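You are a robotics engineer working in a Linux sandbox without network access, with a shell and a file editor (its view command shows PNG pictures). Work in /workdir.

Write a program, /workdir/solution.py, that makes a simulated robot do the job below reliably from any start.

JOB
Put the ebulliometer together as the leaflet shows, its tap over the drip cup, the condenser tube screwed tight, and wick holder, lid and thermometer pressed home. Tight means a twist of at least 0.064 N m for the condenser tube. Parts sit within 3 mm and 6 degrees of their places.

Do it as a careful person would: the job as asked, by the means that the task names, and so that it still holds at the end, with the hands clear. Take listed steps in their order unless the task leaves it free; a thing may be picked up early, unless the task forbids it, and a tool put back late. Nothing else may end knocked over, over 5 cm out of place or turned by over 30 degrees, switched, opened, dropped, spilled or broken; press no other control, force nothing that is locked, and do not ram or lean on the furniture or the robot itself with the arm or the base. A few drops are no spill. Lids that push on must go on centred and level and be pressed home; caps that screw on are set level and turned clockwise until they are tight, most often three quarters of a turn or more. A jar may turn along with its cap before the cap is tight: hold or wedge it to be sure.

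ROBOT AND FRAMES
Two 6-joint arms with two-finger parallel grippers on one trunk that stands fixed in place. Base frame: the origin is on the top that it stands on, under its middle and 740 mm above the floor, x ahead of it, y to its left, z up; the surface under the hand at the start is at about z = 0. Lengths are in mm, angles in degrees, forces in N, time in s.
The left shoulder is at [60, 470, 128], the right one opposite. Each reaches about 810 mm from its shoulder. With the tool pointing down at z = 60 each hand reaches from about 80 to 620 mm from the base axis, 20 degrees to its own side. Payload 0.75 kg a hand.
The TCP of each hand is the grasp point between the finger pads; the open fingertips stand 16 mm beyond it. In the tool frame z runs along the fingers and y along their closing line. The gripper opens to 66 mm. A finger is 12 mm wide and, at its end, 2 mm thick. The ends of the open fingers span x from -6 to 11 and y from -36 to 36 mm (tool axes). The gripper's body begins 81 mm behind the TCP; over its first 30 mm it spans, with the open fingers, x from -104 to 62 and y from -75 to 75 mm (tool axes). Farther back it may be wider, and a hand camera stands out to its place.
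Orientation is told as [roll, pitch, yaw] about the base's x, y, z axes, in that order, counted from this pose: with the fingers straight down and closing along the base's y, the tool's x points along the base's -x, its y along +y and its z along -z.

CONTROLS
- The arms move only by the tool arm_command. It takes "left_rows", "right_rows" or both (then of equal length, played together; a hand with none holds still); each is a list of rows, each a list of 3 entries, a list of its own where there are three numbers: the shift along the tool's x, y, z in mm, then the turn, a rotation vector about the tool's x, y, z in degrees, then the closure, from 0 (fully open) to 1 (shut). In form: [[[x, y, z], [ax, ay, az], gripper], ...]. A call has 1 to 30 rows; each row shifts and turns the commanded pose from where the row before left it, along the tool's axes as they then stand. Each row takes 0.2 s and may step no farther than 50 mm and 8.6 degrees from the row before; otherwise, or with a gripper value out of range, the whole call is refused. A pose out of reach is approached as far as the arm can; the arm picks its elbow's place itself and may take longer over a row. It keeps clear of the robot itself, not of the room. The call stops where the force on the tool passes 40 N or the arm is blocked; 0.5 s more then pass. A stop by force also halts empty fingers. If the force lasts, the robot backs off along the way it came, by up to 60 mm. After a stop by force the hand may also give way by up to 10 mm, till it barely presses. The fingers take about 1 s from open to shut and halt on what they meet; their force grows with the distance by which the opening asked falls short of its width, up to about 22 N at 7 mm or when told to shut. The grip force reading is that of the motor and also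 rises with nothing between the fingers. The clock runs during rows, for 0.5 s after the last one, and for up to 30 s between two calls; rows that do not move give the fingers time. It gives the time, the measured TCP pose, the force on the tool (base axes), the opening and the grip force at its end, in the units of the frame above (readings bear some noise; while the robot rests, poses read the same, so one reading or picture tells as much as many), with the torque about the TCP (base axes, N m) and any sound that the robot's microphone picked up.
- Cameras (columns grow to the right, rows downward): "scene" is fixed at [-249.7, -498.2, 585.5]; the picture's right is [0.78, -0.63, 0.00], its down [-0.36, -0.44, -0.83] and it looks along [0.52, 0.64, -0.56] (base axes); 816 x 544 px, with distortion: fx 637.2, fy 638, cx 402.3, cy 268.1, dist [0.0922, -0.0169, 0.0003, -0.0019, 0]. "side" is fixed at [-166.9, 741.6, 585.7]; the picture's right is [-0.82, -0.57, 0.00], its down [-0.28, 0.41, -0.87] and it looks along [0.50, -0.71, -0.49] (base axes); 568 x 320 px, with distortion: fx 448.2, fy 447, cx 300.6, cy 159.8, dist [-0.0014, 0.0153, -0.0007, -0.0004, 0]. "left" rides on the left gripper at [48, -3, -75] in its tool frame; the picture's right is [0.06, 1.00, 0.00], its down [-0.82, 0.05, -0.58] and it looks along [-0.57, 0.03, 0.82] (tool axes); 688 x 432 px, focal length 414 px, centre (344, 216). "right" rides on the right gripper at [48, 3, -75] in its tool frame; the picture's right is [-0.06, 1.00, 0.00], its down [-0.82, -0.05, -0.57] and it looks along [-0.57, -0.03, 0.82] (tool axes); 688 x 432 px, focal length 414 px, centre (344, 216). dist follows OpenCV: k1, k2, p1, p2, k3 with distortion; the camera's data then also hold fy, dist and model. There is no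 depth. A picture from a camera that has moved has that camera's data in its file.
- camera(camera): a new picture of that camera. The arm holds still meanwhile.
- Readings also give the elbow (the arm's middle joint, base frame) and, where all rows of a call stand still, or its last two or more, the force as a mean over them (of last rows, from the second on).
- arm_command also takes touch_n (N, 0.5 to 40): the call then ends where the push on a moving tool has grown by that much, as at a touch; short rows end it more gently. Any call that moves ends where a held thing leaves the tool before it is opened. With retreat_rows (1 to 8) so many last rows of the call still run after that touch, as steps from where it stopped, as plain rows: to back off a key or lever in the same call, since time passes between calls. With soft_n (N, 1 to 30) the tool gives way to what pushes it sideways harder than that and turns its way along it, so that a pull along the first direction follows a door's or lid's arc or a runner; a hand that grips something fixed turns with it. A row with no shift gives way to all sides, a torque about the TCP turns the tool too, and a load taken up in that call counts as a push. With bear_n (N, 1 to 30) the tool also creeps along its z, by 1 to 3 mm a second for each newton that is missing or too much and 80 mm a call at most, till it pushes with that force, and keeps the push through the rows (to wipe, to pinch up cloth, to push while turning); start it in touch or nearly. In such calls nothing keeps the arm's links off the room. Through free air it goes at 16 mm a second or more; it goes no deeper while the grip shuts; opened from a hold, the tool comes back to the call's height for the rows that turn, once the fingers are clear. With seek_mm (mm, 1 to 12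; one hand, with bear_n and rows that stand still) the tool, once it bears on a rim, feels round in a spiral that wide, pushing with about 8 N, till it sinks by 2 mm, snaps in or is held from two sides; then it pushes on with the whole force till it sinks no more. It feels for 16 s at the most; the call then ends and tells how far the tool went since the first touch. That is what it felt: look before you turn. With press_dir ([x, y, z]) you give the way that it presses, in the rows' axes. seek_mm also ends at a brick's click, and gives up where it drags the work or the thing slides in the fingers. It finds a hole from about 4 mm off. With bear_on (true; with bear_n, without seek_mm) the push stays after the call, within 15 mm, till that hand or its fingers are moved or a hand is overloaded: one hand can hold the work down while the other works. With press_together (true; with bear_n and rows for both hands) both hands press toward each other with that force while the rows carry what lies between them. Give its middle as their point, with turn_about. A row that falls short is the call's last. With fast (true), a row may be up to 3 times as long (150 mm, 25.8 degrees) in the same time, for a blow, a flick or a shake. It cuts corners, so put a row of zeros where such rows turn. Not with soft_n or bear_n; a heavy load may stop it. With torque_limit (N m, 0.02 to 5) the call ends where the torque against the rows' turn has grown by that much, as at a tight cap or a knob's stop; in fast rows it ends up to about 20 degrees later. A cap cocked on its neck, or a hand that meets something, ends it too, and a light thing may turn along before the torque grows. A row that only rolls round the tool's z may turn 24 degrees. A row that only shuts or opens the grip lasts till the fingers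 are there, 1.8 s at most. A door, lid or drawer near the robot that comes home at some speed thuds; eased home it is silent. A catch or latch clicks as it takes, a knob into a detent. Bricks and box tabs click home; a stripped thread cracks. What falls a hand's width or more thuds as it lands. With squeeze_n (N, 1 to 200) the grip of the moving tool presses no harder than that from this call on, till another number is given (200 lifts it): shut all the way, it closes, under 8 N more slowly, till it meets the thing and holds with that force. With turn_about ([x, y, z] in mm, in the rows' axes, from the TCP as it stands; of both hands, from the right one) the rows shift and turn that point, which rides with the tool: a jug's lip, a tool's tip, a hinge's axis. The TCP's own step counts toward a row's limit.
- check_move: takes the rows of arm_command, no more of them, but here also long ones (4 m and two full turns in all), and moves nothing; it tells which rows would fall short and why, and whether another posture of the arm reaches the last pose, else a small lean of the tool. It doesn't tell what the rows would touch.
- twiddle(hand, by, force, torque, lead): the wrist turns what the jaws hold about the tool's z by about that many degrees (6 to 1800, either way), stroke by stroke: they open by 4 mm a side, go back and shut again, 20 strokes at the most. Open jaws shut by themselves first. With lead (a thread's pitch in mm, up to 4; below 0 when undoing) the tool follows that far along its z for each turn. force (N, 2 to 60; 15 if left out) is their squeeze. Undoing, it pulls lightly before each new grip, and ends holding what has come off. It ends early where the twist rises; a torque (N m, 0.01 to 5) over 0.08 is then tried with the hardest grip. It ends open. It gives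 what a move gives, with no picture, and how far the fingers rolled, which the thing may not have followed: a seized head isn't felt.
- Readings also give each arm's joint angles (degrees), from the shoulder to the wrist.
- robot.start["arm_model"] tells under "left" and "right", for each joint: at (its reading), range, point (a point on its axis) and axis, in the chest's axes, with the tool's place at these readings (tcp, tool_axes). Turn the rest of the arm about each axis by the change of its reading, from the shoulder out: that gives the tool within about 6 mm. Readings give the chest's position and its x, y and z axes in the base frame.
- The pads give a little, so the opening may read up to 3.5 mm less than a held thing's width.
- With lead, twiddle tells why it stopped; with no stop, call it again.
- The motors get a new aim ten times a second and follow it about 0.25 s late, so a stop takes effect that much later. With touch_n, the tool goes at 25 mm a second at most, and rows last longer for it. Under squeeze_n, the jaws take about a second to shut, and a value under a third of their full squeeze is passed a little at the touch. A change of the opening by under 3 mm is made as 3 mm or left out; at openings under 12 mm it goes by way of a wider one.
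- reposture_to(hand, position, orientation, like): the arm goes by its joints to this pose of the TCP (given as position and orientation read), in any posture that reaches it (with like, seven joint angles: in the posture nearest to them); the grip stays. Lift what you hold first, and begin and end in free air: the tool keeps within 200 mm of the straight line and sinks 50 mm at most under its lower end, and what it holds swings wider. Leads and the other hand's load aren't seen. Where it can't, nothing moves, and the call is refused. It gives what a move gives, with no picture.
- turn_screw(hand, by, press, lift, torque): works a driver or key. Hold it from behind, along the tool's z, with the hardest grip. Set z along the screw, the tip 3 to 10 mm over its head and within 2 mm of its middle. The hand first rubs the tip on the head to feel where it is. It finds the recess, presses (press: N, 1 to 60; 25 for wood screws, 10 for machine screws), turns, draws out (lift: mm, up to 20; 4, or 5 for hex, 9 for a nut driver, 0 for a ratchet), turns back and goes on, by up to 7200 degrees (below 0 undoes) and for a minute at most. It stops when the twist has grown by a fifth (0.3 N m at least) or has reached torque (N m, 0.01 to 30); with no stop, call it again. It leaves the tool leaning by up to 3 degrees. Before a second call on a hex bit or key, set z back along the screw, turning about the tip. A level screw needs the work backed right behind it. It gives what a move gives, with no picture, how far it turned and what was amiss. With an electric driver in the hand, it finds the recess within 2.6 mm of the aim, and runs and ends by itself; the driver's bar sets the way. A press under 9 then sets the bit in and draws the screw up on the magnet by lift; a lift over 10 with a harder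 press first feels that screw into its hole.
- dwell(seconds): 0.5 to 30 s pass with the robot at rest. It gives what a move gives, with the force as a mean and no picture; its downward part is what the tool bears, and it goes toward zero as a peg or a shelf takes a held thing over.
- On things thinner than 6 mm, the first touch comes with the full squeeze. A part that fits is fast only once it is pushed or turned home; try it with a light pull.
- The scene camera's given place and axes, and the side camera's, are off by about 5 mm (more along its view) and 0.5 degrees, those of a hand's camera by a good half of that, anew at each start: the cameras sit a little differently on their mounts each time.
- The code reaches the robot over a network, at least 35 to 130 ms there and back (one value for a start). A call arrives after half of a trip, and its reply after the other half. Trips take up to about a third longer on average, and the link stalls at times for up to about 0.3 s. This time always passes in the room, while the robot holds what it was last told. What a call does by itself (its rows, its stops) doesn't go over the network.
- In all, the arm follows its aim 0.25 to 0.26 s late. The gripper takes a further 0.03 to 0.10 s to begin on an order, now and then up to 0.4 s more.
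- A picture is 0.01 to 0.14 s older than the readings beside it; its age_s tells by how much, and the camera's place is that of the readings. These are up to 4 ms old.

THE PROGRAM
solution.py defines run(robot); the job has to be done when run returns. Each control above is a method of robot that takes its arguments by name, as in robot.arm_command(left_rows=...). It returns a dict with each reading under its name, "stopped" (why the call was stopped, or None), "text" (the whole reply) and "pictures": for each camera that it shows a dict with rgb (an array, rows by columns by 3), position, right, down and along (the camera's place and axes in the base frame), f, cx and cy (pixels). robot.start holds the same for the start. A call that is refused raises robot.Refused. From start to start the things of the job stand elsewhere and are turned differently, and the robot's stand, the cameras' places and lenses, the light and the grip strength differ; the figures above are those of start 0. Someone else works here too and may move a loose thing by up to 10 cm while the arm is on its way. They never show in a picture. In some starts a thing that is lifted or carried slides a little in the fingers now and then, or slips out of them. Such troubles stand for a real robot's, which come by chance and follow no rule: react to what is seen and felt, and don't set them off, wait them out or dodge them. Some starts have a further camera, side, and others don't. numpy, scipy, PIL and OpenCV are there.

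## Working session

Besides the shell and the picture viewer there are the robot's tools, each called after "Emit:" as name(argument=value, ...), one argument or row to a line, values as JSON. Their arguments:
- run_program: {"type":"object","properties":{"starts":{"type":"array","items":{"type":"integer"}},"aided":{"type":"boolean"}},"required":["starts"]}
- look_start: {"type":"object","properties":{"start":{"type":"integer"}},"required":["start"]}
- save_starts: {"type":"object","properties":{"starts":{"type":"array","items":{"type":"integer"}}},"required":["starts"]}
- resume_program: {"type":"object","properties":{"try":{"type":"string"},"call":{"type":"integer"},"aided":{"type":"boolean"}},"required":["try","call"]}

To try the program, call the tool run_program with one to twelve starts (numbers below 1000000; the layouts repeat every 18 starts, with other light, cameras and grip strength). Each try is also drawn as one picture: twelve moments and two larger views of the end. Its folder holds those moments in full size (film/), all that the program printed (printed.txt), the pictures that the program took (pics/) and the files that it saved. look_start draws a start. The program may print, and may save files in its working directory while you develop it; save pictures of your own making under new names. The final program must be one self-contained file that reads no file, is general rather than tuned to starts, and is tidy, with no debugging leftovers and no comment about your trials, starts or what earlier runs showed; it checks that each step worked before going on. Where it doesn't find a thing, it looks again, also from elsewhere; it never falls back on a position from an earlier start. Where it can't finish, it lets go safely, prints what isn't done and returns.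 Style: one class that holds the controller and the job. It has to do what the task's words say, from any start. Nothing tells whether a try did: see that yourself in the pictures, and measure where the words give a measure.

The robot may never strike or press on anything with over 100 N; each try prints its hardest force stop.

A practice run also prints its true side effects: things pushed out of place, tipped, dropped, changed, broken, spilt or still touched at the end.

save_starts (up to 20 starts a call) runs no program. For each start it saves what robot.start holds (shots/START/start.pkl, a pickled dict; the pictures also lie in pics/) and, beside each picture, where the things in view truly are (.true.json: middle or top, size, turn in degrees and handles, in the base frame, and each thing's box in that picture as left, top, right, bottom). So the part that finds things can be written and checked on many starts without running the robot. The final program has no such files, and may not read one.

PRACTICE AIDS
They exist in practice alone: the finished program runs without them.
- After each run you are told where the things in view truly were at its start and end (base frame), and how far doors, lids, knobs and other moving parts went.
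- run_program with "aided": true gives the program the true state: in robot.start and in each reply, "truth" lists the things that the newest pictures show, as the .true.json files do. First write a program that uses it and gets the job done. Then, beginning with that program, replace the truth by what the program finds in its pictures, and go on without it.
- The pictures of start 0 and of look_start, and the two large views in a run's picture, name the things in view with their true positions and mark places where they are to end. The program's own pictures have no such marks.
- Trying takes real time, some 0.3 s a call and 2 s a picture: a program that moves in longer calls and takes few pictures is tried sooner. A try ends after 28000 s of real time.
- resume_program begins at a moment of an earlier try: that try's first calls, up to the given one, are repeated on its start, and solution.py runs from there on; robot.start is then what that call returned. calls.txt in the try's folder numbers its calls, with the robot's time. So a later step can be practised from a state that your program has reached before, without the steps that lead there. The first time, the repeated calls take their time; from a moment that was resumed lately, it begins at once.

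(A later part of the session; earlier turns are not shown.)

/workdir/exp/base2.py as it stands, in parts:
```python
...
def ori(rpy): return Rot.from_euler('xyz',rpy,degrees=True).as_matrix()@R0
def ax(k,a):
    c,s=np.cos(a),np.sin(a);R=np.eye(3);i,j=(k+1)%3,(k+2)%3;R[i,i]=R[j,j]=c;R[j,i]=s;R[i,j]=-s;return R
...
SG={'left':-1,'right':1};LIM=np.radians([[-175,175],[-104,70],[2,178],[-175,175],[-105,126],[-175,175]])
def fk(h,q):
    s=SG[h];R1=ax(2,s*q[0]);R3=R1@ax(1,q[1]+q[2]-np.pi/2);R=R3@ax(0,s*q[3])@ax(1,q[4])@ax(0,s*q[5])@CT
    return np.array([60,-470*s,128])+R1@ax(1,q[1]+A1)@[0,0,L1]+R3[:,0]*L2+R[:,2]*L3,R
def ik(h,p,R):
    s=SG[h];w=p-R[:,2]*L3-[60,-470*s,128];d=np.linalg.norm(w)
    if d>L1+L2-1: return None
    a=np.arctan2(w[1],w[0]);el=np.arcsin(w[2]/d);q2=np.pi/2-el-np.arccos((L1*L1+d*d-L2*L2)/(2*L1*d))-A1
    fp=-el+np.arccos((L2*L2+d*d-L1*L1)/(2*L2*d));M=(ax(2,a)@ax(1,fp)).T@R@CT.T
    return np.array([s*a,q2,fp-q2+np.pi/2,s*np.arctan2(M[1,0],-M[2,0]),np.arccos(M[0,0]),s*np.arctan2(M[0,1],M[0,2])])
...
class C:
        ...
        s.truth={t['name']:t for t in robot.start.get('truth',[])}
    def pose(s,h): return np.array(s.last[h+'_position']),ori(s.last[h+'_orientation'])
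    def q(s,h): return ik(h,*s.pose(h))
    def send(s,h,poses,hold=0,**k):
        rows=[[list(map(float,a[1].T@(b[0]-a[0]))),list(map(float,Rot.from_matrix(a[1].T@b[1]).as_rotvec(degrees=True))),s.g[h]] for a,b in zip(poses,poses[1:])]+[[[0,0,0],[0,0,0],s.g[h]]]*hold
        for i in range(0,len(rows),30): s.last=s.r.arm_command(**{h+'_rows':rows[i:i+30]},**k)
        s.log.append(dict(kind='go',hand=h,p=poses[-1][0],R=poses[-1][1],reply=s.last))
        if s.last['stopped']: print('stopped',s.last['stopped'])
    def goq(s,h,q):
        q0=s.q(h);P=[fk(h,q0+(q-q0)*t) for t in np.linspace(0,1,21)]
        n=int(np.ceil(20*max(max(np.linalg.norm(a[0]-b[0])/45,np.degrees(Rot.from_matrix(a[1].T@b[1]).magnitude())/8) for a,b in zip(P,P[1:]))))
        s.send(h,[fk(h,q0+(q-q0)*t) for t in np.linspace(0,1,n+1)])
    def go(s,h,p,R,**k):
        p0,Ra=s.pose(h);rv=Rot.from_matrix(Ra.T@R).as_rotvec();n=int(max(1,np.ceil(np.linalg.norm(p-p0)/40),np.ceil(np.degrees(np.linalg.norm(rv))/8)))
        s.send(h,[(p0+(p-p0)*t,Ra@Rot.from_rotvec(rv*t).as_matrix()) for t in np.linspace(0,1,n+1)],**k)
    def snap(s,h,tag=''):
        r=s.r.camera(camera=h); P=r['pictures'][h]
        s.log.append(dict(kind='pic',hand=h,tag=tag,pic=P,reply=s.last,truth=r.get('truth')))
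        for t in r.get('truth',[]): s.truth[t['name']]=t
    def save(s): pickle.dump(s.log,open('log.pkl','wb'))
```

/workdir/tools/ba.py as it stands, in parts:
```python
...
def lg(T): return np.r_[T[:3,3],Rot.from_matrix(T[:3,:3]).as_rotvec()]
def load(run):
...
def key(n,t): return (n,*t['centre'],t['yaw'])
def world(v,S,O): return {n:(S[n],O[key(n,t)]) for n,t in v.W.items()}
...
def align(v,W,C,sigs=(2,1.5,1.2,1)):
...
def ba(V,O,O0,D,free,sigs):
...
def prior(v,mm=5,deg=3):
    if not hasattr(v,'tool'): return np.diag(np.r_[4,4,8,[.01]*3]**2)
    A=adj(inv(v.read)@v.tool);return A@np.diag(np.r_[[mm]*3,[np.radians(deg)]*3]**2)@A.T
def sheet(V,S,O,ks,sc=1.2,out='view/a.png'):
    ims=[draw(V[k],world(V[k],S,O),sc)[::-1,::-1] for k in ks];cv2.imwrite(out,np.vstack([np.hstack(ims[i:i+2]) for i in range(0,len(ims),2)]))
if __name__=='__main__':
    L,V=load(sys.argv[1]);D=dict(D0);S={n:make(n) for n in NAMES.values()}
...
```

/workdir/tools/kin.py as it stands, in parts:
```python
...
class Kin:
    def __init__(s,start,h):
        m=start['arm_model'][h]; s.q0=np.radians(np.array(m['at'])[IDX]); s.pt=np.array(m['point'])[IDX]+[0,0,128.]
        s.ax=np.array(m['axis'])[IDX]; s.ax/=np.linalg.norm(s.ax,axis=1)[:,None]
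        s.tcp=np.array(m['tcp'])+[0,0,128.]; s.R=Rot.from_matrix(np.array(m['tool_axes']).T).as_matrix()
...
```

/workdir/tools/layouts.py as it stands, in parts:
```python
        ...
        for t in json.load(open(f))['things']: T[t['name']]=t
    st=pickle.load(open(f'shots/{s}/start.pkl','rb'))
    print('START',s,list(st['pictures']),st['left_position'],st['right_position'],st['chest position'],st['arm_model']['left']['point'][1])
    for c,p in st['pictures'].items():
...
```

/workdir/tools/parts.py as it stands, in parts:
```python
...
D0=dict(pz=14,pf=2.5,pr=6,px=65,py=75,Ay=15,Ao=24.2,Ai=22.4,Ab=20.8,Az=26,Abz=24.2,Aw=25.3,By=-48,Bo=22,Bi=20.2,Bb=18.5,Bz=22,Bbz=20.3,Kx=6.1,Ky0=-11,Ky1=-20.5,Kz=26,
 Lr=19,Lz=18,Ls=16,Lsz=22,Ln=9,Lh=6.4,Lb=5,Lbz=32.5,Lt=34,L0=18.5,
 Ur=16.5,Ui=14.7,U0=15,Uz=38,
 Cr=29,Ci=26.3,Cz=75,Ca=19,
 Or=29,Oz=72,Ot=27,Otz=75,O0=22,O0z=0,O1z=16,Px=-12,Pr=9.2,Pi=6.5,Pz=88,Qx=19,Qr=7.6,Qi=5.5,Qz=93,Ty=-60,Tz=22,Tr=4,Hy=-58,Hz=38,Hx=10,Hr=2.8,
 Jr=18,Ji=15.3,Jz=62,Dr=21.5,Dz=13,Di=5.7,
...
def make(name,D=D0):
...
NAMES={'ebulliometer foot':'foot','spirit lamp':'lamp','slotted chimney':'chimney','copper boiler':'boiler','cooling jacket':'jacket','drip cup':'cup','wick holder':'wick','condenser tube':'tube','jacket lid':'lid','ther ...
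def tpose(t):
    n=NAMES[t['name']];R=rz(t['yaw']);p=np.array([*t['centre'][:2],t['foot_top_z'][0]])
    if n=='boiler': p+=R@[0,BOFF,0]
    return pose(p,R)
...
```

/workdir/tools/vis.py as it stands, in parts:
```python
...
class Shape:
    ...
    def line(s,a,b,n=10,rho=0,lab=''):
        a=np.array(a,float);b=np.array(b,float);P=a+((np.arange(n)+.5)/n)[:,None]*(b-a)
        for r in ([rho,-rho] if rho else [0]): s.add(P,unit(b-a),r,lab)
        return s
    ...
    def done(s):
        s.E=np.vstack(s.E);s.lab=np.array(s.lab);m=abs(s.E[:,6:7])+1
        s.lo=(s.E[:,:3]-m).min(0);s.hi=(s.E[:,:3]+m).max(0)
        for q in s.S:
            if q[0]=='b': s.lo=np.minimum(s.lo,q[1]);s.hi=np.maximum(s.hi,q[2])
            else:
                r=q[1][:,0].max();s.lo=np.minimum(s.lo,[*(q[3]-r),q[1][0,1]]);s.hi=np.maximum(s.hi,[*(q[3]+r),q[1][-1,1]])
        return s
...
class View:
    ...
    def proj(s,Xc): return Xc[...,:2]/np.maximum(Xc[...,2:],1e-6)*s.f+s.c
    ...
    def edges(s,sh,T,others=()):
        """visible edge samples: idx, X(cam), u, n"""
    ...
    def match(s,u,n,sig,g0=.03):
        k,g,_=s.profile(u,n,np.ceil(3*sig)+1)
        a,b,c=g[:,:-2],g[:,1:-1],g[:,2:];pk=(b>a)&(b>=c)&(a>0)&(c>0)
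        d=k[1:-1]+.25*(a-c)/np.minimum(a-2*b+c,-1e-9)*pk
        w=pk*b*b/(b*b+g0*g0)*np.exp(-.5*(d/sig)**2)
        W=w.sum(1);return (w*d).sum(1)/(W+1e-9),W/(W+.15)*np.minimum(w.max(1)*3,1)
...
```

```bash
cd /workdir; cat > tools/ba2.py <<'E'
import sys;sys.path.insert(0,'tools')
from ba import *
import ba as B
runs=sys.argv[1:];V=[];D=dict(D0);S={n:make(n) for n in NAMES.values()};O={}
for r,run in enumerate(runs):
    L,W=load(run)
    for v in W: v.run=r;v.C=prior(v);v.e={k:x for k,x in v.e.items() if k!='pic'}
    O.update({key(n,t):tpose(t) for v in W for n,t in v.W.items()})
    for v in W: v.s=align(v,world(v,S,O),v.C);del v.dt
    print(np.array([v.s for v in W]))
    V+=[v for v in W if v.s>.5]
O0=dict(O)
S,sd=ba(V,O,O0,D,list(D),[2,2,1.5,1.5,1.5,1.2,1.2,1,1,1,1,1])
print(' '.join('%s=%.2f'%(k,D[k])+('?' if s>.3 else '') for k,s in zip(D,sd[-len(D):])))
pickle.dump((D,O,[dict(T=v.T,read=v.read,tool=getattr(v,'tool',None),q=getattr(v,'q',None),hand=v.hand,run=v.run,info=v.info,s=v.s,tag=v.e['tag'],reply=v.e['reply']) for v in V]),open('view/ba2.pkl','wb'))
sheet(V,S,O,[3,25,60,100])
E
time python3 tools/ba2.py runs/005_start10 runs/005_start16 runs/003_start0
```

```text
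[0.64 0.68 0.76 0.72 0.78 0.68 0.71 0.79 0.71 0.68 0.72 0.68 0.7  0.82 0.71 0.75 0.65 0.72 0.75 0.7  0.71 0.73 0.69 0.73 0.73 0.74 0.7  0.79 0.71 0.75 0.76 0.79 0.8  0.79 0.8  0.67 0.64 0.73 0.65
 0.64 0.73 0.81 0.78 0.8  0.79 0.72 0.67 0.64 0.73 0.69 0.74 0.69 0.68 0.69 0.67 0.67 0.67 0.66 0.71 0.73 0.71 0.68 0.72 0.72 0.71 0.71 0.7  0.78 0.72 0.75 0.73 0.71 0.76 0.78 0.77 0.7  0.7  0.7
 0.71 0.73 0.71 0.73 0.67 0.72 0.71 0.73 0.71 0.71 0.71]
[0.51 0.68 0.68 0.7  0.7  0.69 0.71 0.74 0.72 0.7  0.71 0.7  0.64 0.64 0.68 0.73 0.73 0.72 0.73 0.73 0.71 0.72 0.71 0.68 0.77 0.7  0.72 0.73 0.7  0.7  0.7  0.7  0.69 0.7  0.67 0.68 0.7  0.74 0.72
 0.67 0.7  0.56 0.67 0.66 0.66 0.7  0.78 0.79 0.71 0.79 0.77 0.73 0.7  0.74 0.73 0.72 0.8  0.69 0.81 0.73 0.78 0.76 0.7  0.73 0.69 0.7  0.68 0.68 0.69 0.67 0.68 0.67 0.7  0.76 0.8  0.8  0.83 0.82
 0.74 0.76 0.71 0.77 0.76 0.78 0.8  0.75 0.79 0.8  0.79]
[0.69 0.69 0.69 0.62 0.69 0.65 0.64 0.84 0.79 0.74 0.79 0.73 0.8  0.79 0.75 0.79 0.7  0.82 0.8  0.74 0.66 0.65 0.72 0.77 0.85 0.85 0.59 0.75 0.86 0.72 0.61 0.6  0.73 0.59]
sig 2 rms 0.621 w 0.44
sig 2 rms 0.552 w 0.442
sig 1.5 rms 0.497 w 0.431
sig 1.5 rms 0.486 w 0.431
sig 1.5 rms 0.481 w 0.432
sig 1.2 rms 0.47 w 0.422
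sig 1.2 rms 0.459 w 0.424
sig 1 rms 0.438 w 0.416
sig 1 rms 0.426 w 0.417
sig 1 rms 0.42 w 0.418
sig 1 rms 0.418 w 0.418
sig 1 rms 0.418 w 0.418
pz=15.17 pf=6.14 pr=6.00? px=64.83 py=74.83 Ay=20.08 Ao=23.83 Ai=21.86 Ab=20.61 Az=26.14 Abz=22.91 Aw=24.60 By=-41.97 Bo=20.67 Bi=17.52 Bb=16.70 Bz=22.68 Bbz=19.55 Kx=6.08 Ky0=-4.50? Ky1=-14.04 Kz=25.18 Lr=18.94 Lz=16.68 Ls=16.07 Lsz=21.66 Ln=9.51 Lh=5.90 Lb=5.74 Lbz=31.53 Lt=33.50 L0=18.70 Ur=16.44 Ui=14.15 U0=14.51 Uz=37.71 Cr=28.55 Ci=25.76 Cz=73.95 Ca=17.76 Or=29.02 Oz=68.61 Ot=27.40 Otz=72.74 O0=21.14 O0z=0.00? O1z=16.51 Px=-12.91 Pr=9.43 Pi=6.31 Pz=86.59 Qx=18.89 Qr=8.28 Qi=5.39 Qz=92.73 Ty=-60.00? Tz=10.97 Tr=5.39 Hy=-57.99 Hz=27.91 Hx=12.00? Hr=2.47 Jr=17.98 Ji=14.44 Jz=61.77 Dr=21.36 Dz=12.27 Di=5.40 Wr=9.22 W0=11.49 W1=19.76 Ww=3.22 Wz=27.47 Nr=11.40 N0=13.66 N1=24.98 Nt=4.53 Nz=101.31 Mr=7.68 M0=18.79 M1=32.32 Mt=3.89 Mz=177.85 Gx=94.95 Gy=25.03 Gz=33.29 G0=2.89
real	2m7.585s
user	1m59.147s
sys	0m3.401s
```

View /workdir/view/a.png

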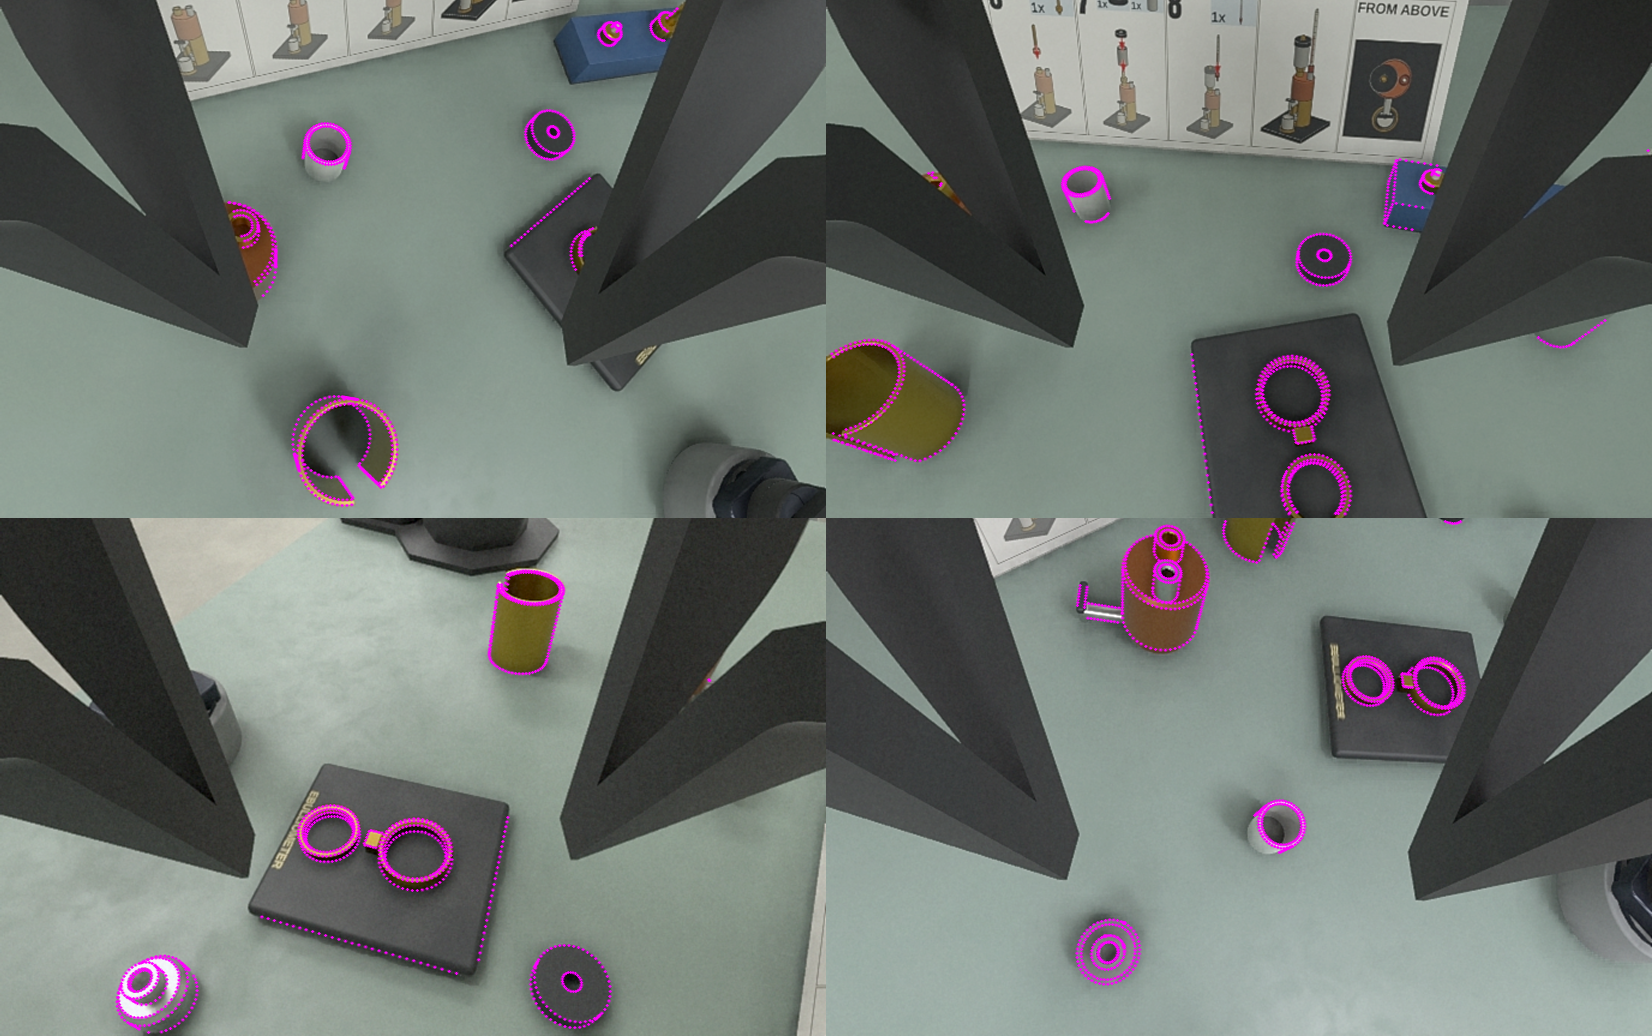

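```bash
cd /workdir; cat > tools/armfit.py <<'E'
import sys;sys.path.insert(0,'tools');sys.path.insert(0,'exp')
from ba import *
import base2 as b
from scipy.optimize import least_squares
D,O,V=pickle.load(open('view/ba2.pkl','rb'))
def chain(h,q):
    s=b.SG[h];ax=b.ax;R1=ax(2,s*q[0]);R3=R1@ax(1,q[1]+q[2]-np.pi/2);R4=R3@ax(0,s*q[3]);R5=R4@ax(1,q[4])
    S=np.array([60,-470*s,128.]);E=S+R1@ax(1,q[1]+b.A1)@[0,0,b.L1];W=E+R3[:,0]*b.L2;T=W+R5[:,0]*b.L3
    return [S,S,E,W,W,W],[s*R1[:,2],R1[:,1],R1[:,1],s*R3[:,0],R4[:,1],s*R5[:,0]],S,E,W,T
def grav(h,q):
    P,A,S,E,W,T=chain(h,q);m=[(.8,(S+E)/2+.25*(E-S)),(.75,(E+W)/2+.1*(W-E)),(.9,W+.4*(T-W))]
    return np.array([sum(k*9.81e-3*np.cross(c-P[i],[0,0,-1])@A[i] for k,c in m[[0,0,1,2,2,2][i]:]) for i in range(6)])
def mount(h):
    s=b.SG[h];Ms=[inv(v['tool'])@v['read'] for v in V if v['hand']==h];return pose(np.mean([M[:3,3] for M in Ms],0),Rot.from_matrix([M[:3,:3] for M in Ms]).mean().as_matrix())
MO={h:mount(h) for h in b.SG}
if __name__=='__main__':
  print(MO['left'].round(4).tolist(),MO['right'].round(4).tolist())
  for run in sorted({v['run'] for v in V}):
    for h in b.SG:
        W=[v for v in V if v['run']==run and v['hand']==h]
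        W=[v for v in W if np.degrees(np.sqrt(np.diag(np.linalg.inv(v['info']+1e-6*np.eye(6)))[3:])).max()<.25]
        if len(W)<15: continue
        for src in('cam','tcp','q'):
          for v in W:
            t=v['read']@inv(MO[h]) if src=='cam' else v['tool'];v['qq']=v['q'] if src=='q' else b.ik(h,t[:3,3],t[:3,:3]);v['g']=grav(h,v['qq'])
          for name,use in(('off',[1,1,0,0,0]),('off+sag',[1,1,1,0,0]),('off+sag+base',[1,1,1,1,0]),('+gain',[1,1,1,1,1])):
            if src!='cam' and name!='off+sag+base': continue
            sd=np.r_[[.03]*6,[5]*3,[.01]*3,[.02]*6,[5]*3,[.01]*3,[.02]*6]*np.repeat(use,6)
            def res(z,raw=False):
                x=z*sd;o=[]
                for v in W:
                    S=pose([60,-470*b.SG[h],128]);T=S@tw(x[18:24])@inv(S)@pose(*b.fk(h,v['qq']+x[:6]+x[12:18]*v['g']+x[24:30]*v['qq']))@tw(x[6:12])
                    o.append(lg(inv(T)@v['T']@inv(MO[h])))
                o=np.array(o)
                return o if raw else np.r_[(o/[.7,.7,.7,.003,.003,.003]).ravel(),z]
            z=least_squares(res,np.zeros(30),loss='soft_l1').x;o=res(z,True);x=z*sd
            print(run,h,src,name,len(W),'rms',np.sqrt((o**2).mean(0))*[1,1,1,57.3,57.3,57.3])
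            if src=='cam' and name[:7]=='off+sag': print('      off',np.degrees(x[:6]),'tool',x[6:9],np.degrees(x[9:12]),'sag',np.degrees(x[12:18]),'base',x[18:21],np.degrees(x[21:24]))
E
python3 tools/armfit.py
```

```text
[[0.0597, -0.8165, -0.5742, 47.3143], [0.9982, 0.0487, 0.0344, -2.6111], [-0.0001, -0.5752, 0.818, -75.8523], [0.0, 0.0, 0.0, 1.0]] [[-0.0597, -0.8167, -0.574, 47.53], [0.9982, -0.0487, -0.0344, 2.8321], [0.0001, -0.575, 0.8181, -75.4042], [0.0, 0.0, 0.0, 1.0]]
0 left cam off 44 rms [1.29 1.43 0.97 0.2  0.17 0.07]
0 left cam off+sag 44 rms [1.2  1.36 0.67 0.21 0.19 0.08]
      off [-0.99  0.92 -0.5   0.74  2.46 -1.69] tool [ 2.92 -0.13 -2.83] [-0.05  0.27  0.14] sag [-0.   -0.06 -0.02 -0.21  0.04  0.  ] base [0. 0. 0.] [0. 0. 0.]
0 left cam off+sag+base 44 rms [0.28 0.42 0.38 0.06 0.06 0.05]
      off [-0.12  0.46 -0.14  0.88  2.53 -0.91] tool [ 2.9  -1.31 -4.04] [0.1  0.32 0.09] sag [-0.   -0.02 -0.02 -0.    0.04  0.  ] base [ 6.91  2.42 -1.92] [-0.07 -0.23  0.01]
0 left cam +gain 44 rms [0.26 0.4  0.36 0.06 0.06 0.05]
0 left tcp off+sag+base 44 rms [0.3  0.37 0.42 0.07 0.07 0.05]
0 left q off+sag+base 44 rms [0.34 0.36 0.43 0.07 0.07 0.06]
0 right cam off 44 rms [0.94 0.81 0.74 0.15 0.1  0.06]
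0 right cam off+sag 44 rms [0.89 0.8  0.48 0.14 0.1  0.06]
      off [-0.46  0.35 -0.12  0.1   0.53 -1.48] tool [ 4.01 -1.32 -3.  ] [-0.03 -0.07 -0.13] sag [-0.   -0.05  0.05  0.19 -0.06  0.  ] base [0. 0. 0.] [0. 0. 0.]
0 right cam off+sag+base 44 rms [0.36 0.31 0.29 0.07 0.06 0.04]
      off [ 0.01 -0.38  0.44  0.04  0.32 -1.07] tool [ 3.94 -0.63 -2.26] [-0.06 -0.06 -0.1 ] sag [-0.    0.    0.03  0.15  0.14  0.  ] base [ 3.47 -1.06  1.44] [-0.06  0.16  0.  ]
0 right cam +gain 44 rms [0.35 0.31 0.27 0.07 0.05 0.04]
0 right tcp off+sag+base 44 rms [0.34 0.35 0.27 0.08 0.07 0.05]
0 right q off+sag+base 44 rms [0.34 0.4  0.29 0.09 0.06 0.05]
1 left cam off 44 rms [0.42 0.79 0.72 0.16 0.1  0.07]
1 left cam off+sag 44 rms [0.4  0.78 0.53 0.16 0.11 0.08]
      off [-0.3   0.57 -1.09 -0.36  1.05 -2.45] tool [-2.28  1.05  1.51] [ 0.08 -0.27  0.16] sag [-0.   -0.02  0.23 -0.26 -0.29  0.  ] base [0. 0. 0.] [0. 0. 0.]
1 left cam off+sag+base 44 rms [0.35 0.6  0.42 0.13 0.08 0.07]
      off [ 0.    0.11 -0.13 -0.35  1.08 -2.17] tool [-2.25  0.56  1.9 ] [ 0.16 -0.24  0.16] sag [-0.    0.01  0.08  0.   -0.07  0.  ] base [ 3.24 -0.1  -0.23] [-0.07 -0.11 -0.  ]
1 left cam +gain 44 rms [0.33 0.59 0.42 0.13 0.08 0.06]
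1 left tcp off+sag+base 44 rms [0.43 0.59 0.45 0.15 0.12 0.08]
1 left q off+sag+base 44 rms [0.48 0.65 0.48 0.16 0.11 0.09]
1 right cam off 44 rms [0.56 0.5  0.52 0.11 0.14 0.04]
1 right cam off+sag 44 rms [0.54 0.51 0.54 0.11 0.13 0.04]
      off [ 0.44  0.03 -0.29 -0.98 -0.11 -2.83] tool [ 3.41  2.77 -3.84] [-0.21 -0.17 -0.17] sag [-0.    0.02  0.08 -0.02  0.03  0.  ] base [0. 0. 0.] [0. 0. 0.]
1 right cam off+sag+base 44 rms [0.4  0.45 0.43 0.08 0.11 0.04]
      off [ 0.2   0.28  0.03 -0.84 -0.17 -3.01] tool [ 3.34  2.65 -3.29] [-0.19 -0.17 -0.17] sag [ 0.   -0.01  0.02  0.17  0.09  0.  ] base [-0.44  0.41  0.94] [-0.06 -0.18  0.02]
1 right cam +gain 44 rms [0.39 0.45 0.42 0.08 0.11 0.04]
1 right tcp off+sag+base 44 rms [0.42 0.52 0.48 0.12 0.14 0.08]
1 right q off+sag+base 44 rms [0.45 0.5  0.51 0.11 0.13 0.09]
2 left cam off 21 rms [4.24 2.62 1.85 0.42 0.51 0.19]
2 left cam off+sag 21 rms [3.75 2.43 1.86 0.38 0.57 0.2 ]
      off [ 1.08 -0.57 -1.22 -1.44 -2.89  1.85] tool [-3.8  -1.95 -3.64] [-0.33 -0.01 -0.14] sag [ 0.    0.01  0.66  1.71 -0.07  0.  ] base [0. 0. 0.] [0. 0. 0.]
2 left cam off+sag+base 21 rms [0.53 0.37 0.63 0.26 0.51 0.15]
      off [ 0.34  0.15 -0.05 -1.53 -2.71  1.22] tool [-0.95  0.73 -3.5 ] [-0.25 -0.14 -0.11] sag [ 0.   -0.02  0.08  0.33  0.17  0.  ] base [-9.64 -1.49  0.41] [ 0.28  0.04 -0.04]
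2 left cam +gain 21 rms [0.57 0.34 0.6  0.26 0.5  0.15]
2 left tcp off+sag+base 21 rms [0.5  0.44 0.58 0.26 0.5  0.15]
2 left q off+sag+base 21 rms [0.56 0.37 0.6  0.27 0.49 0.16]
```

```bash
cd /workdir; cat exp/base2.py - > solution.py <<'E'
def run(robot):
    c=C(robot)
    park=np.radians([-10,-35,95,0,110,0])
    for h in SG: p,R=c.pose(h);c.go(h,np.array([p[0],p[1],max(p[2],250)]),R);c.goq(h,park)
    for h in SG:
        c.goq(h,ik(h,np.array([330,-SG[h]*560,130.]),ori([0,15,0])))
        for g in(0,.15,.3,.45,.6,.75,.9,1):
            c.g[h]=g;c.send(h,[c.pose(h)],hold=4);c.snap(h,'gap');print(c.last[h+'_finger_gap'],c.last[h+'_grasp_force'],end=';')
        c.g[h]=0;c.goq(h,park)
    c.goq('right',ik('right',np.array([200,-260,270.]),ax(2,1.57)@ori([0,-55,0])))
    for yaw,g in((0,0),(-90,0),(-90,1),(-180,0),(90,0)):
        c.g['left']=g;c.goq('left',ik('left',np.array([200,130,210.]),ori([0,0,yaw])));c.send('left',[c.pose('left')],hold=3);c.snap('right','hand')
    c.goq('left',park);c.goq('right',park);c.snap('scene')
    c.save()
E
```

```text
(no output)
```

Emit:
run_program(
  starts=[10],
  aided=true,
)

```text
start 10: the program ran to its end; ended at 78 s after 60 calls; force stops 0; side effects: none; picture: runs/006_start10/film.png
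truly, at the start (base frame, mm): ebulliometer foot middle [209.0, -12.0, 13.0], turned -78.0 degrees; spirit lamp middle [139.0, -154.0, 17.0], turned -45.0 degrees; slotted chimney middle [206.0, 252.0, 38.0], turned -92.0 degrees; copper boiler middle [361.0, 270.0, 47.0], turned 107.0 degrees; cooling jacket middle [296.0, -211.0, 31.0], turned -161.0 degrees; drip cup middle [397.0, 169.0, 19.0], turned -96.0 degrees; wick holder middle [405.0, -125.0, 38.0], turned -101.0 degrees; condenser tube middle [393.0, -189.0, 74.0], turned -101.0 degrees; jacket lid middle [346.0, -35.0, 7.0], turned -87.0 degrees; thermometer middle [381.0, -252.0, 105.0], turned -101.0 degrees; thermometer holder middle [393.0, -189.0, 17.0], turned -101.0 degrees; ebulliometer leaflet middle [565.0, 62.0, 133.0], turned -94.0 degrees
truly, at the end (base frame, mm): ebulliometer foot middle [209.0, -12.0, 13.0], turned -78.0 degrees; spirit lamp middle [139.0, -154.0, 17.0], turned -45.0 degrees; slotted chimney middle [206.0, 252.0, 38.0], turned -92.0 degrees; copper boiler middle [361.0, 270.0, 47.0], turned 107.0 degrees; cooling jacket middle [296.0, -211.0, 31.0], turned -161.0 degrees; drip cup middle [397.0, 169.0, 19.0], turned -96.0 degrees; wick holder middle [405.0, -125.0, 38.0], turned -101.0 degrees; condenser tube middle [393.0, -189.0, 74.0], turned -101.0 degrees; jacket lid middle [346.0, -35.0, 7.0], turned -87.0 degrees; thermometer middle [381.0, -252.0, 105.0], turned -101.0 degrees
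65.9 0.2;56.1 0.0;46.0 0.0;35.9 0.1;26.0 0.1;17.0 0.1;6.1 0.1;0.0 25.9;65.9 0.0;56.1 0.0;46.0 0.0;35.9 0.0;26.0 0.0;17.0 0.0;6.1 0.0;0.0 25.9;
```

```bash
cd /workdir; python3 - <<'E'
import sys;sys.path.insert(0,'tools')
from ba import *
L,V=load('runs/006_start10')
g=lambda v:np.ascontiguousarray((255*(v.rgb[...,::-1]/255.)**.5).astype(np.uint8))
ims=[g(V[k]) for k in(0,3,5,7)]
for im in ims:
    for x in range(0,688,50):
        cv2.putText(im,str(x),(x,10),0,.35,(255,0,0))
        for y in range(0,432,50): cv2.drawMarker(im,(x,y),(0,0,255),0,4);cv2.putText(im,str(y),(0,y+4),0,.35,(255,0,0))
ims=[cv2.resize(i,None,fx=1.25,fy=1.25,interpolation=cv2.INTER_CUBIC) for i in ims]
cv2.imwrite('view/a.png',np.vstack([np.hstack(ims[:2]),np.hstack(ims[2:])]))
ims=[g(V[k])[::-1,::-1][:,140:560] for k in(16,17,18,20)]
cv2.imwrite('view/b.png',np.hstack(ims))
E
```

```text
(no output)
```

View /workdir/view/a.png

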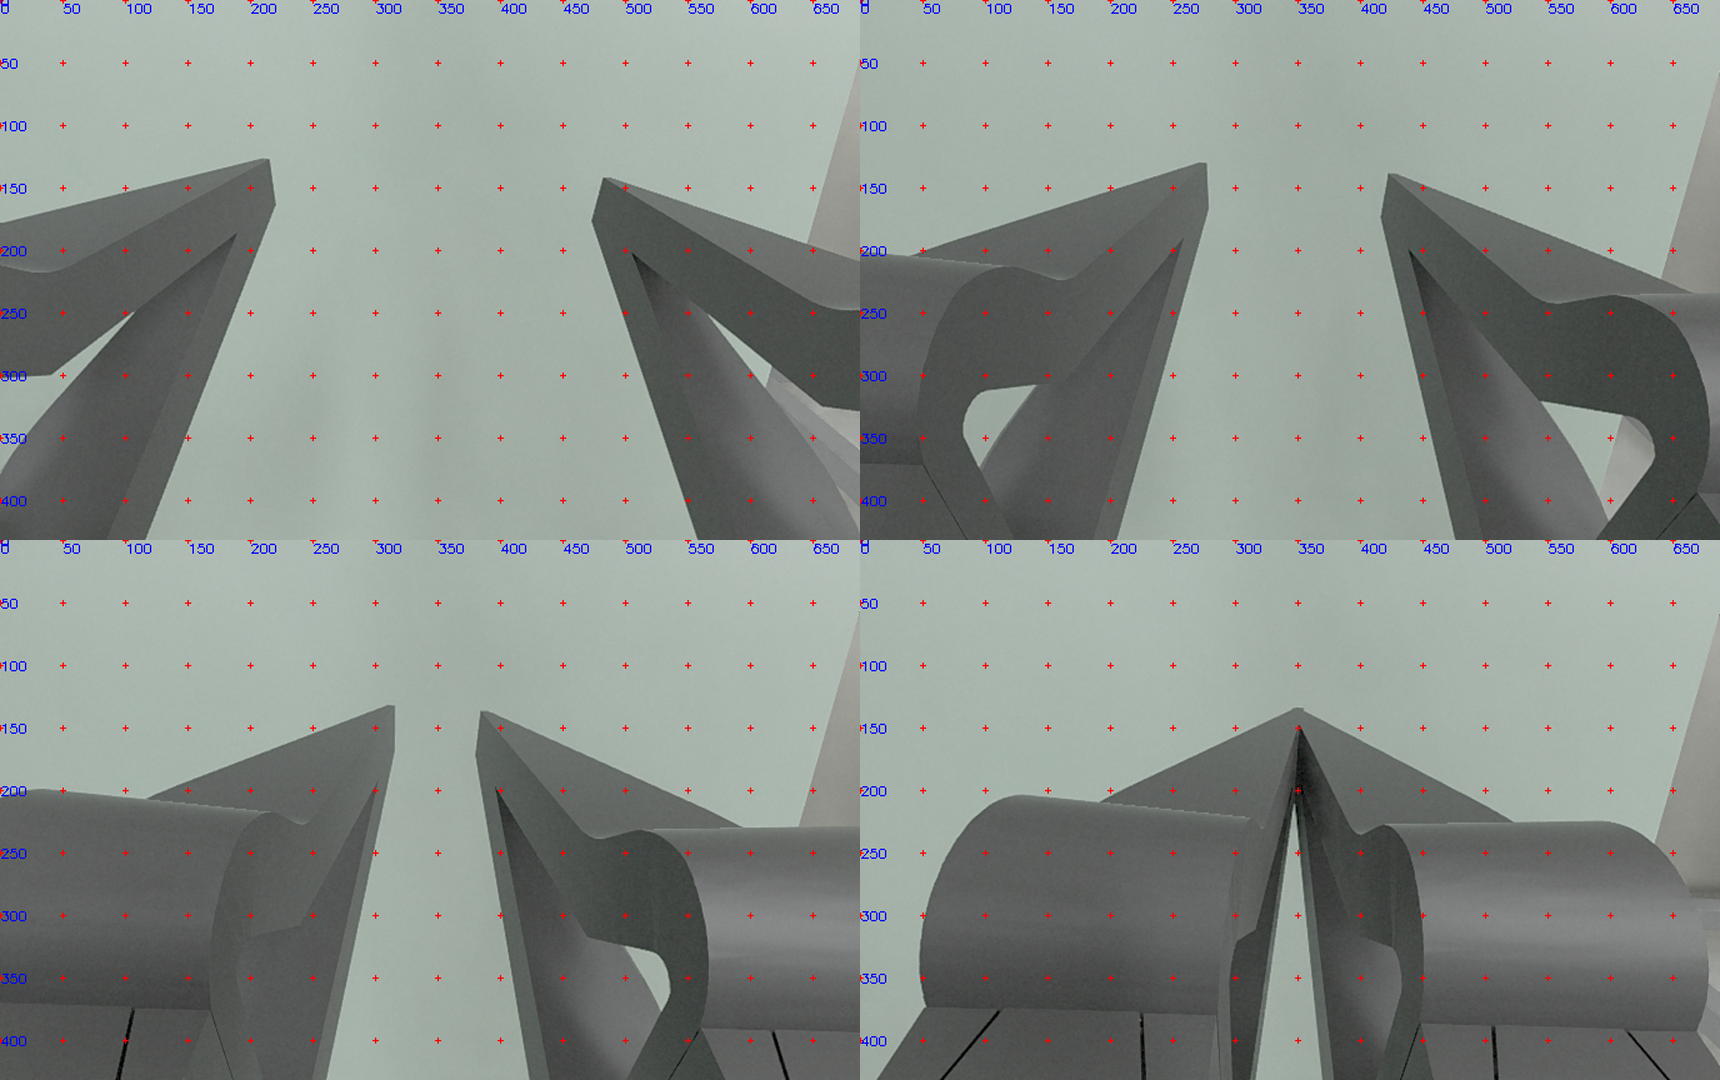

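View /workdir/view/b.png

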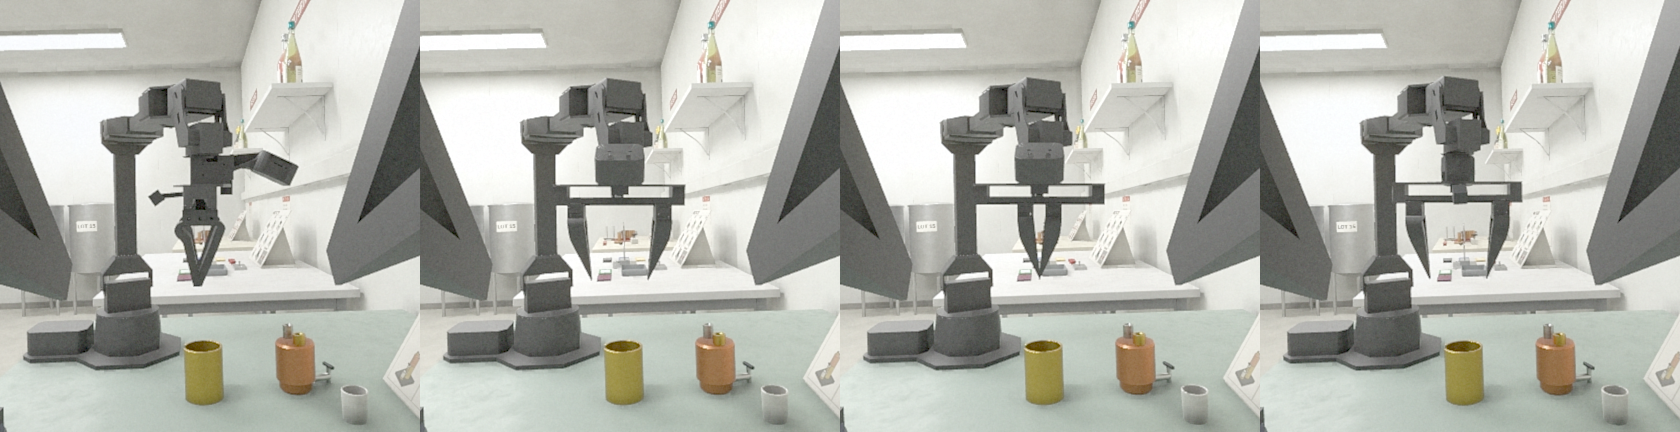

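```bash
cd /workdir; python3 - <<'E'
import sys;sys.path.insert(0,'tools');sys.path.insert(0,'exp')
from armfit import *
# noise between the three sources
for run in range(3):
  for h in b.SG:
    W=[v for v in V if v['run']==run and v['hand']==h]
    M=np.array([lg(inv(v['tool'])@v['read']@inv(MO[h])) for v in W])*[1,1,1,57.3,57.3,57.3]
    F=np.array([lg(inv(pose(*b.fk(h,v['q'])))@v['read']@inv(MO[h])) for v in W])*[1,1,1,57.3,57.3,57.3]
    G=np.array([lg(inv(pose(*b.fk(h,v['q'])))@v['tool']) for v in W])*[1,1,1,57.3,57.3,57.3]
    print(run,h,'tcp-cam',M.mean(0),M.std(0),'| q-cam',F.mean(0),F.std(0),'| q-tcp',G.std(0))
st=pickle.load(open('shots/3/start.pkl','rb'))
for s in range(0,18,3):
    st=pickle.load(open(f'shots/{s}/start.pkl','rb'));h='left';P=st['pictures'][h];v=View(P)
    print(s,lg(inv(pose(st[h+'_position'],ori(st[h+'_orientation'])))@v.read@inv(MO[h]))*[1,1,1,57.3,57.3,57.3],P['f'],P['rgb'].shape,st['arm_model'][h]['point'][1],st['chest position'])
# fingers
L,W=load('runs/006_start10');W=W[:16]
cal={'left':[2.9,-1.31,-4.04,.1,.32,.09],'right':[3.94,-.63,-2.26,-.06,-.06,-.1]}
def fshape(x,gap):
    s=Shape()
    for g in(1,-1):
        P=[np.array([p[0],g*(gap/2+p[1]),p[2]]) for p in x.reshape(-1,3)]
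        s.line(P[0],P[1],8);s.line(P[1],P[2],30);s.line(P[3],P[4],24)
    return s.done()
x=np.array([7.8,0,15.3, -2.3,0,15.3, -17,3.5,-42, 8,2,15.3, 15,18,-16.])
mt={h:np.array(cal[h])*[1,1,1,1/57.3,1/57.3,1/57.3] for h in cal}
for v in W:
    v.free[:]=1;v.gap=v.e['reply'][v.hand+'_finger_gap'];v.feat=cv2.GaussianBlur(v.rgb.astype(np.float32),(0,0),.7)/150
W=[v for v in W if v.gap>10]
for sig in(8,8,6,4,3,2,1.5,1,1):
    obs=[]
    for v in W:
        v.T=tw(mt[v.hand])@MO[v.hand];i,Xc,u,n=v.edges(fshape(x,v.gap),np.eye(4));d,w=v.match(u,n,sig,.15);obs.append((i,u+d[:,None]*n,n,w))
    def res(z):
        o=[]
        for v,(i,u,n,w) in zip(W,obs):
            m=z[15:21] if v.hand=='left' else z[21:]
            o.append(np.sqrt(w)*((v.proj(app(inv(tw(m)@MO[v.hand]),fshape(z[:15],v.gap).E[i,:3]))-u)*n).sum(1))
        m0=np.r_[cal['left'],cal['right']]*np.tile([1,1,1,1/57.3,1/57.3,1/57.3],2)
        return np.r_[np.concatenate(o),(z[15:]-m0)/np.tile([.3,.3,.3,.001,.001,.001],2),(z[[2,11]]-z[5])*10,(z[[8,14]]-[-42,-16])*10,(z[9]-z[0])*10]
    r=least_squares(res,np.r_[x,mt['left'],mt['right']],loss='soft_l1',f_scale=.5);x=r.x[:15];mt={'left':r.x[15:21],'right':r.x[21:]}
print(x.reshape(-1,3),{h:m*[1,1,1,57.3,57.3,57.3] for h,m in mt.items()},np.median(abs(r.fun)))
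E
```

```text
0 left tcp-cam [ 0.21 -0.08  0.1   0.02  0.05 -0.  ] [0.66 0.83 0.33 0.07 0.07 0.06] | q-cam [ 0.19 -0.13  0.03  0.02  0.   -0.06] [0.68 0.78 0.44 0.07 0.06 0.07] | q-tcp [0.24 0.21 0.32 0.05 0.05 0.05]
0 right tcp-cam [-0.01  0.01 -0.02 -0.01  0.    0.01] [0.32 0.24 0.2  0.05 0.06 0.05] | q-cam [-0.06  0.02  0.01 -0.01 -0.05  0.06] [0.35 0.3  0.25 0.06 0.06 0.05] | q-tcp [0.21 0.24 0.22 0.05 0.05 0.05]
1 left tcp-cam [-0.02 -0.01 -0.   -0.02  0.02 -0.02] [0.61 0.68 0.4  0.1  0.09 0.05] | q-cam [-0.07 -0.04 -0.08 -0.03 -0.02 -0.08] [0.64 0.69 0.44 0.11 0.09 0.07] | q-tcp [0.22 0.18 0.26 0.04 0.05 0.05]
1 right tcp-cam [ 0.03  0.04 -0.05 -0.01  0.   -0.02] [0.33 0.38 0.26 0.11 0.09 0.08] | q-cam [-0.01  0.04 -0.07  0.   -0.04  0.02] [0.33 0.43 0.32 0.1  0.08 0.09] | q-tcp [0.22 0.21 0.25 0.04 0.05 0.05]
2 left tcp-cam [-0.35  0.15 -0.18  0.01 -0.11  0.05] [0.72 0.86 0.36 0.12 0.12 0.09] | q-cam [-0.46  0.19 -0.2   0.   -0.14 -0.01] [0.71 0.87 0.34 0.12 0.12 0.09] | q-tcp [0.23 0.15 0.24 0.05 0.04 0.05]
2 right tcp-cam [-0.1  -0.22  0.27  0.09 -0.03  0.03] [0.24 0.18 0.28 0.07 0.08 0.14] | q-cam [-0.15 -0.28  0.17  0.09 -0.06  0.1 ] [0.24 0.24 0.28 0.04 0.09 0.15] | q-tcp [0.21 0.24 0.23 0.05 0.04 0.06]
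0 [-0.48 -1.35 -0.31  0.22 -0.06  0.07] 414.5 (432, 688, 3) [60.0, 470.0, 0.0] [0.0, -0.1, 127.8]
3 [-0.34 -0.83 -0.3  -0.05  0.01  0.13] 414.5 (432, 688, 3) [60.0, 470.0, 0.0] [0.1, -0.1, 128.2]
6 [ 0.59  0.79  0.13 -0.07  0.12 -0.01] 414.5 (432, 688, 3) [60.0, 470.0, 0.0] [0.1, 0.1, 127.9]
9 [ 0.35  0.53 -0.23  0.07 -0.04  0.03] 414.5 (432, 688, 3) [60.0, 470.0, 0.0] [-0.1, 0.2, 128.1]
12 [ 0.62 -1.33 -0.34 -0.    0.07 -0.02] 414.5 (432, 688, 3) [60.0, 470.0, 0.0] [0.0, -0.1, 128.1]
15 [ 0.67  0.59 -0.37  0.1   0.01 -0.09] 414.5 (432, 688, 3) [60.0, 470.0, 0.0] [0.1, -0.0, 128.0]
[[  8.15  -0.05  15.77]
 [ -1.63  -0.1   15.76]
 [-22.71   5.8  -42.  ]
 [  8.15   1.92  15.76]
 [ 14.56  15.8  -16.  ]] {'left': array([ 3.05, -1.58, -3.5 ,  0.  ,  0.33,  0.09]), 'right': array([ 3.79, -0.55, -2.8 ,  0.06, -0.07, -0.01])} 0.10428554787712925
```

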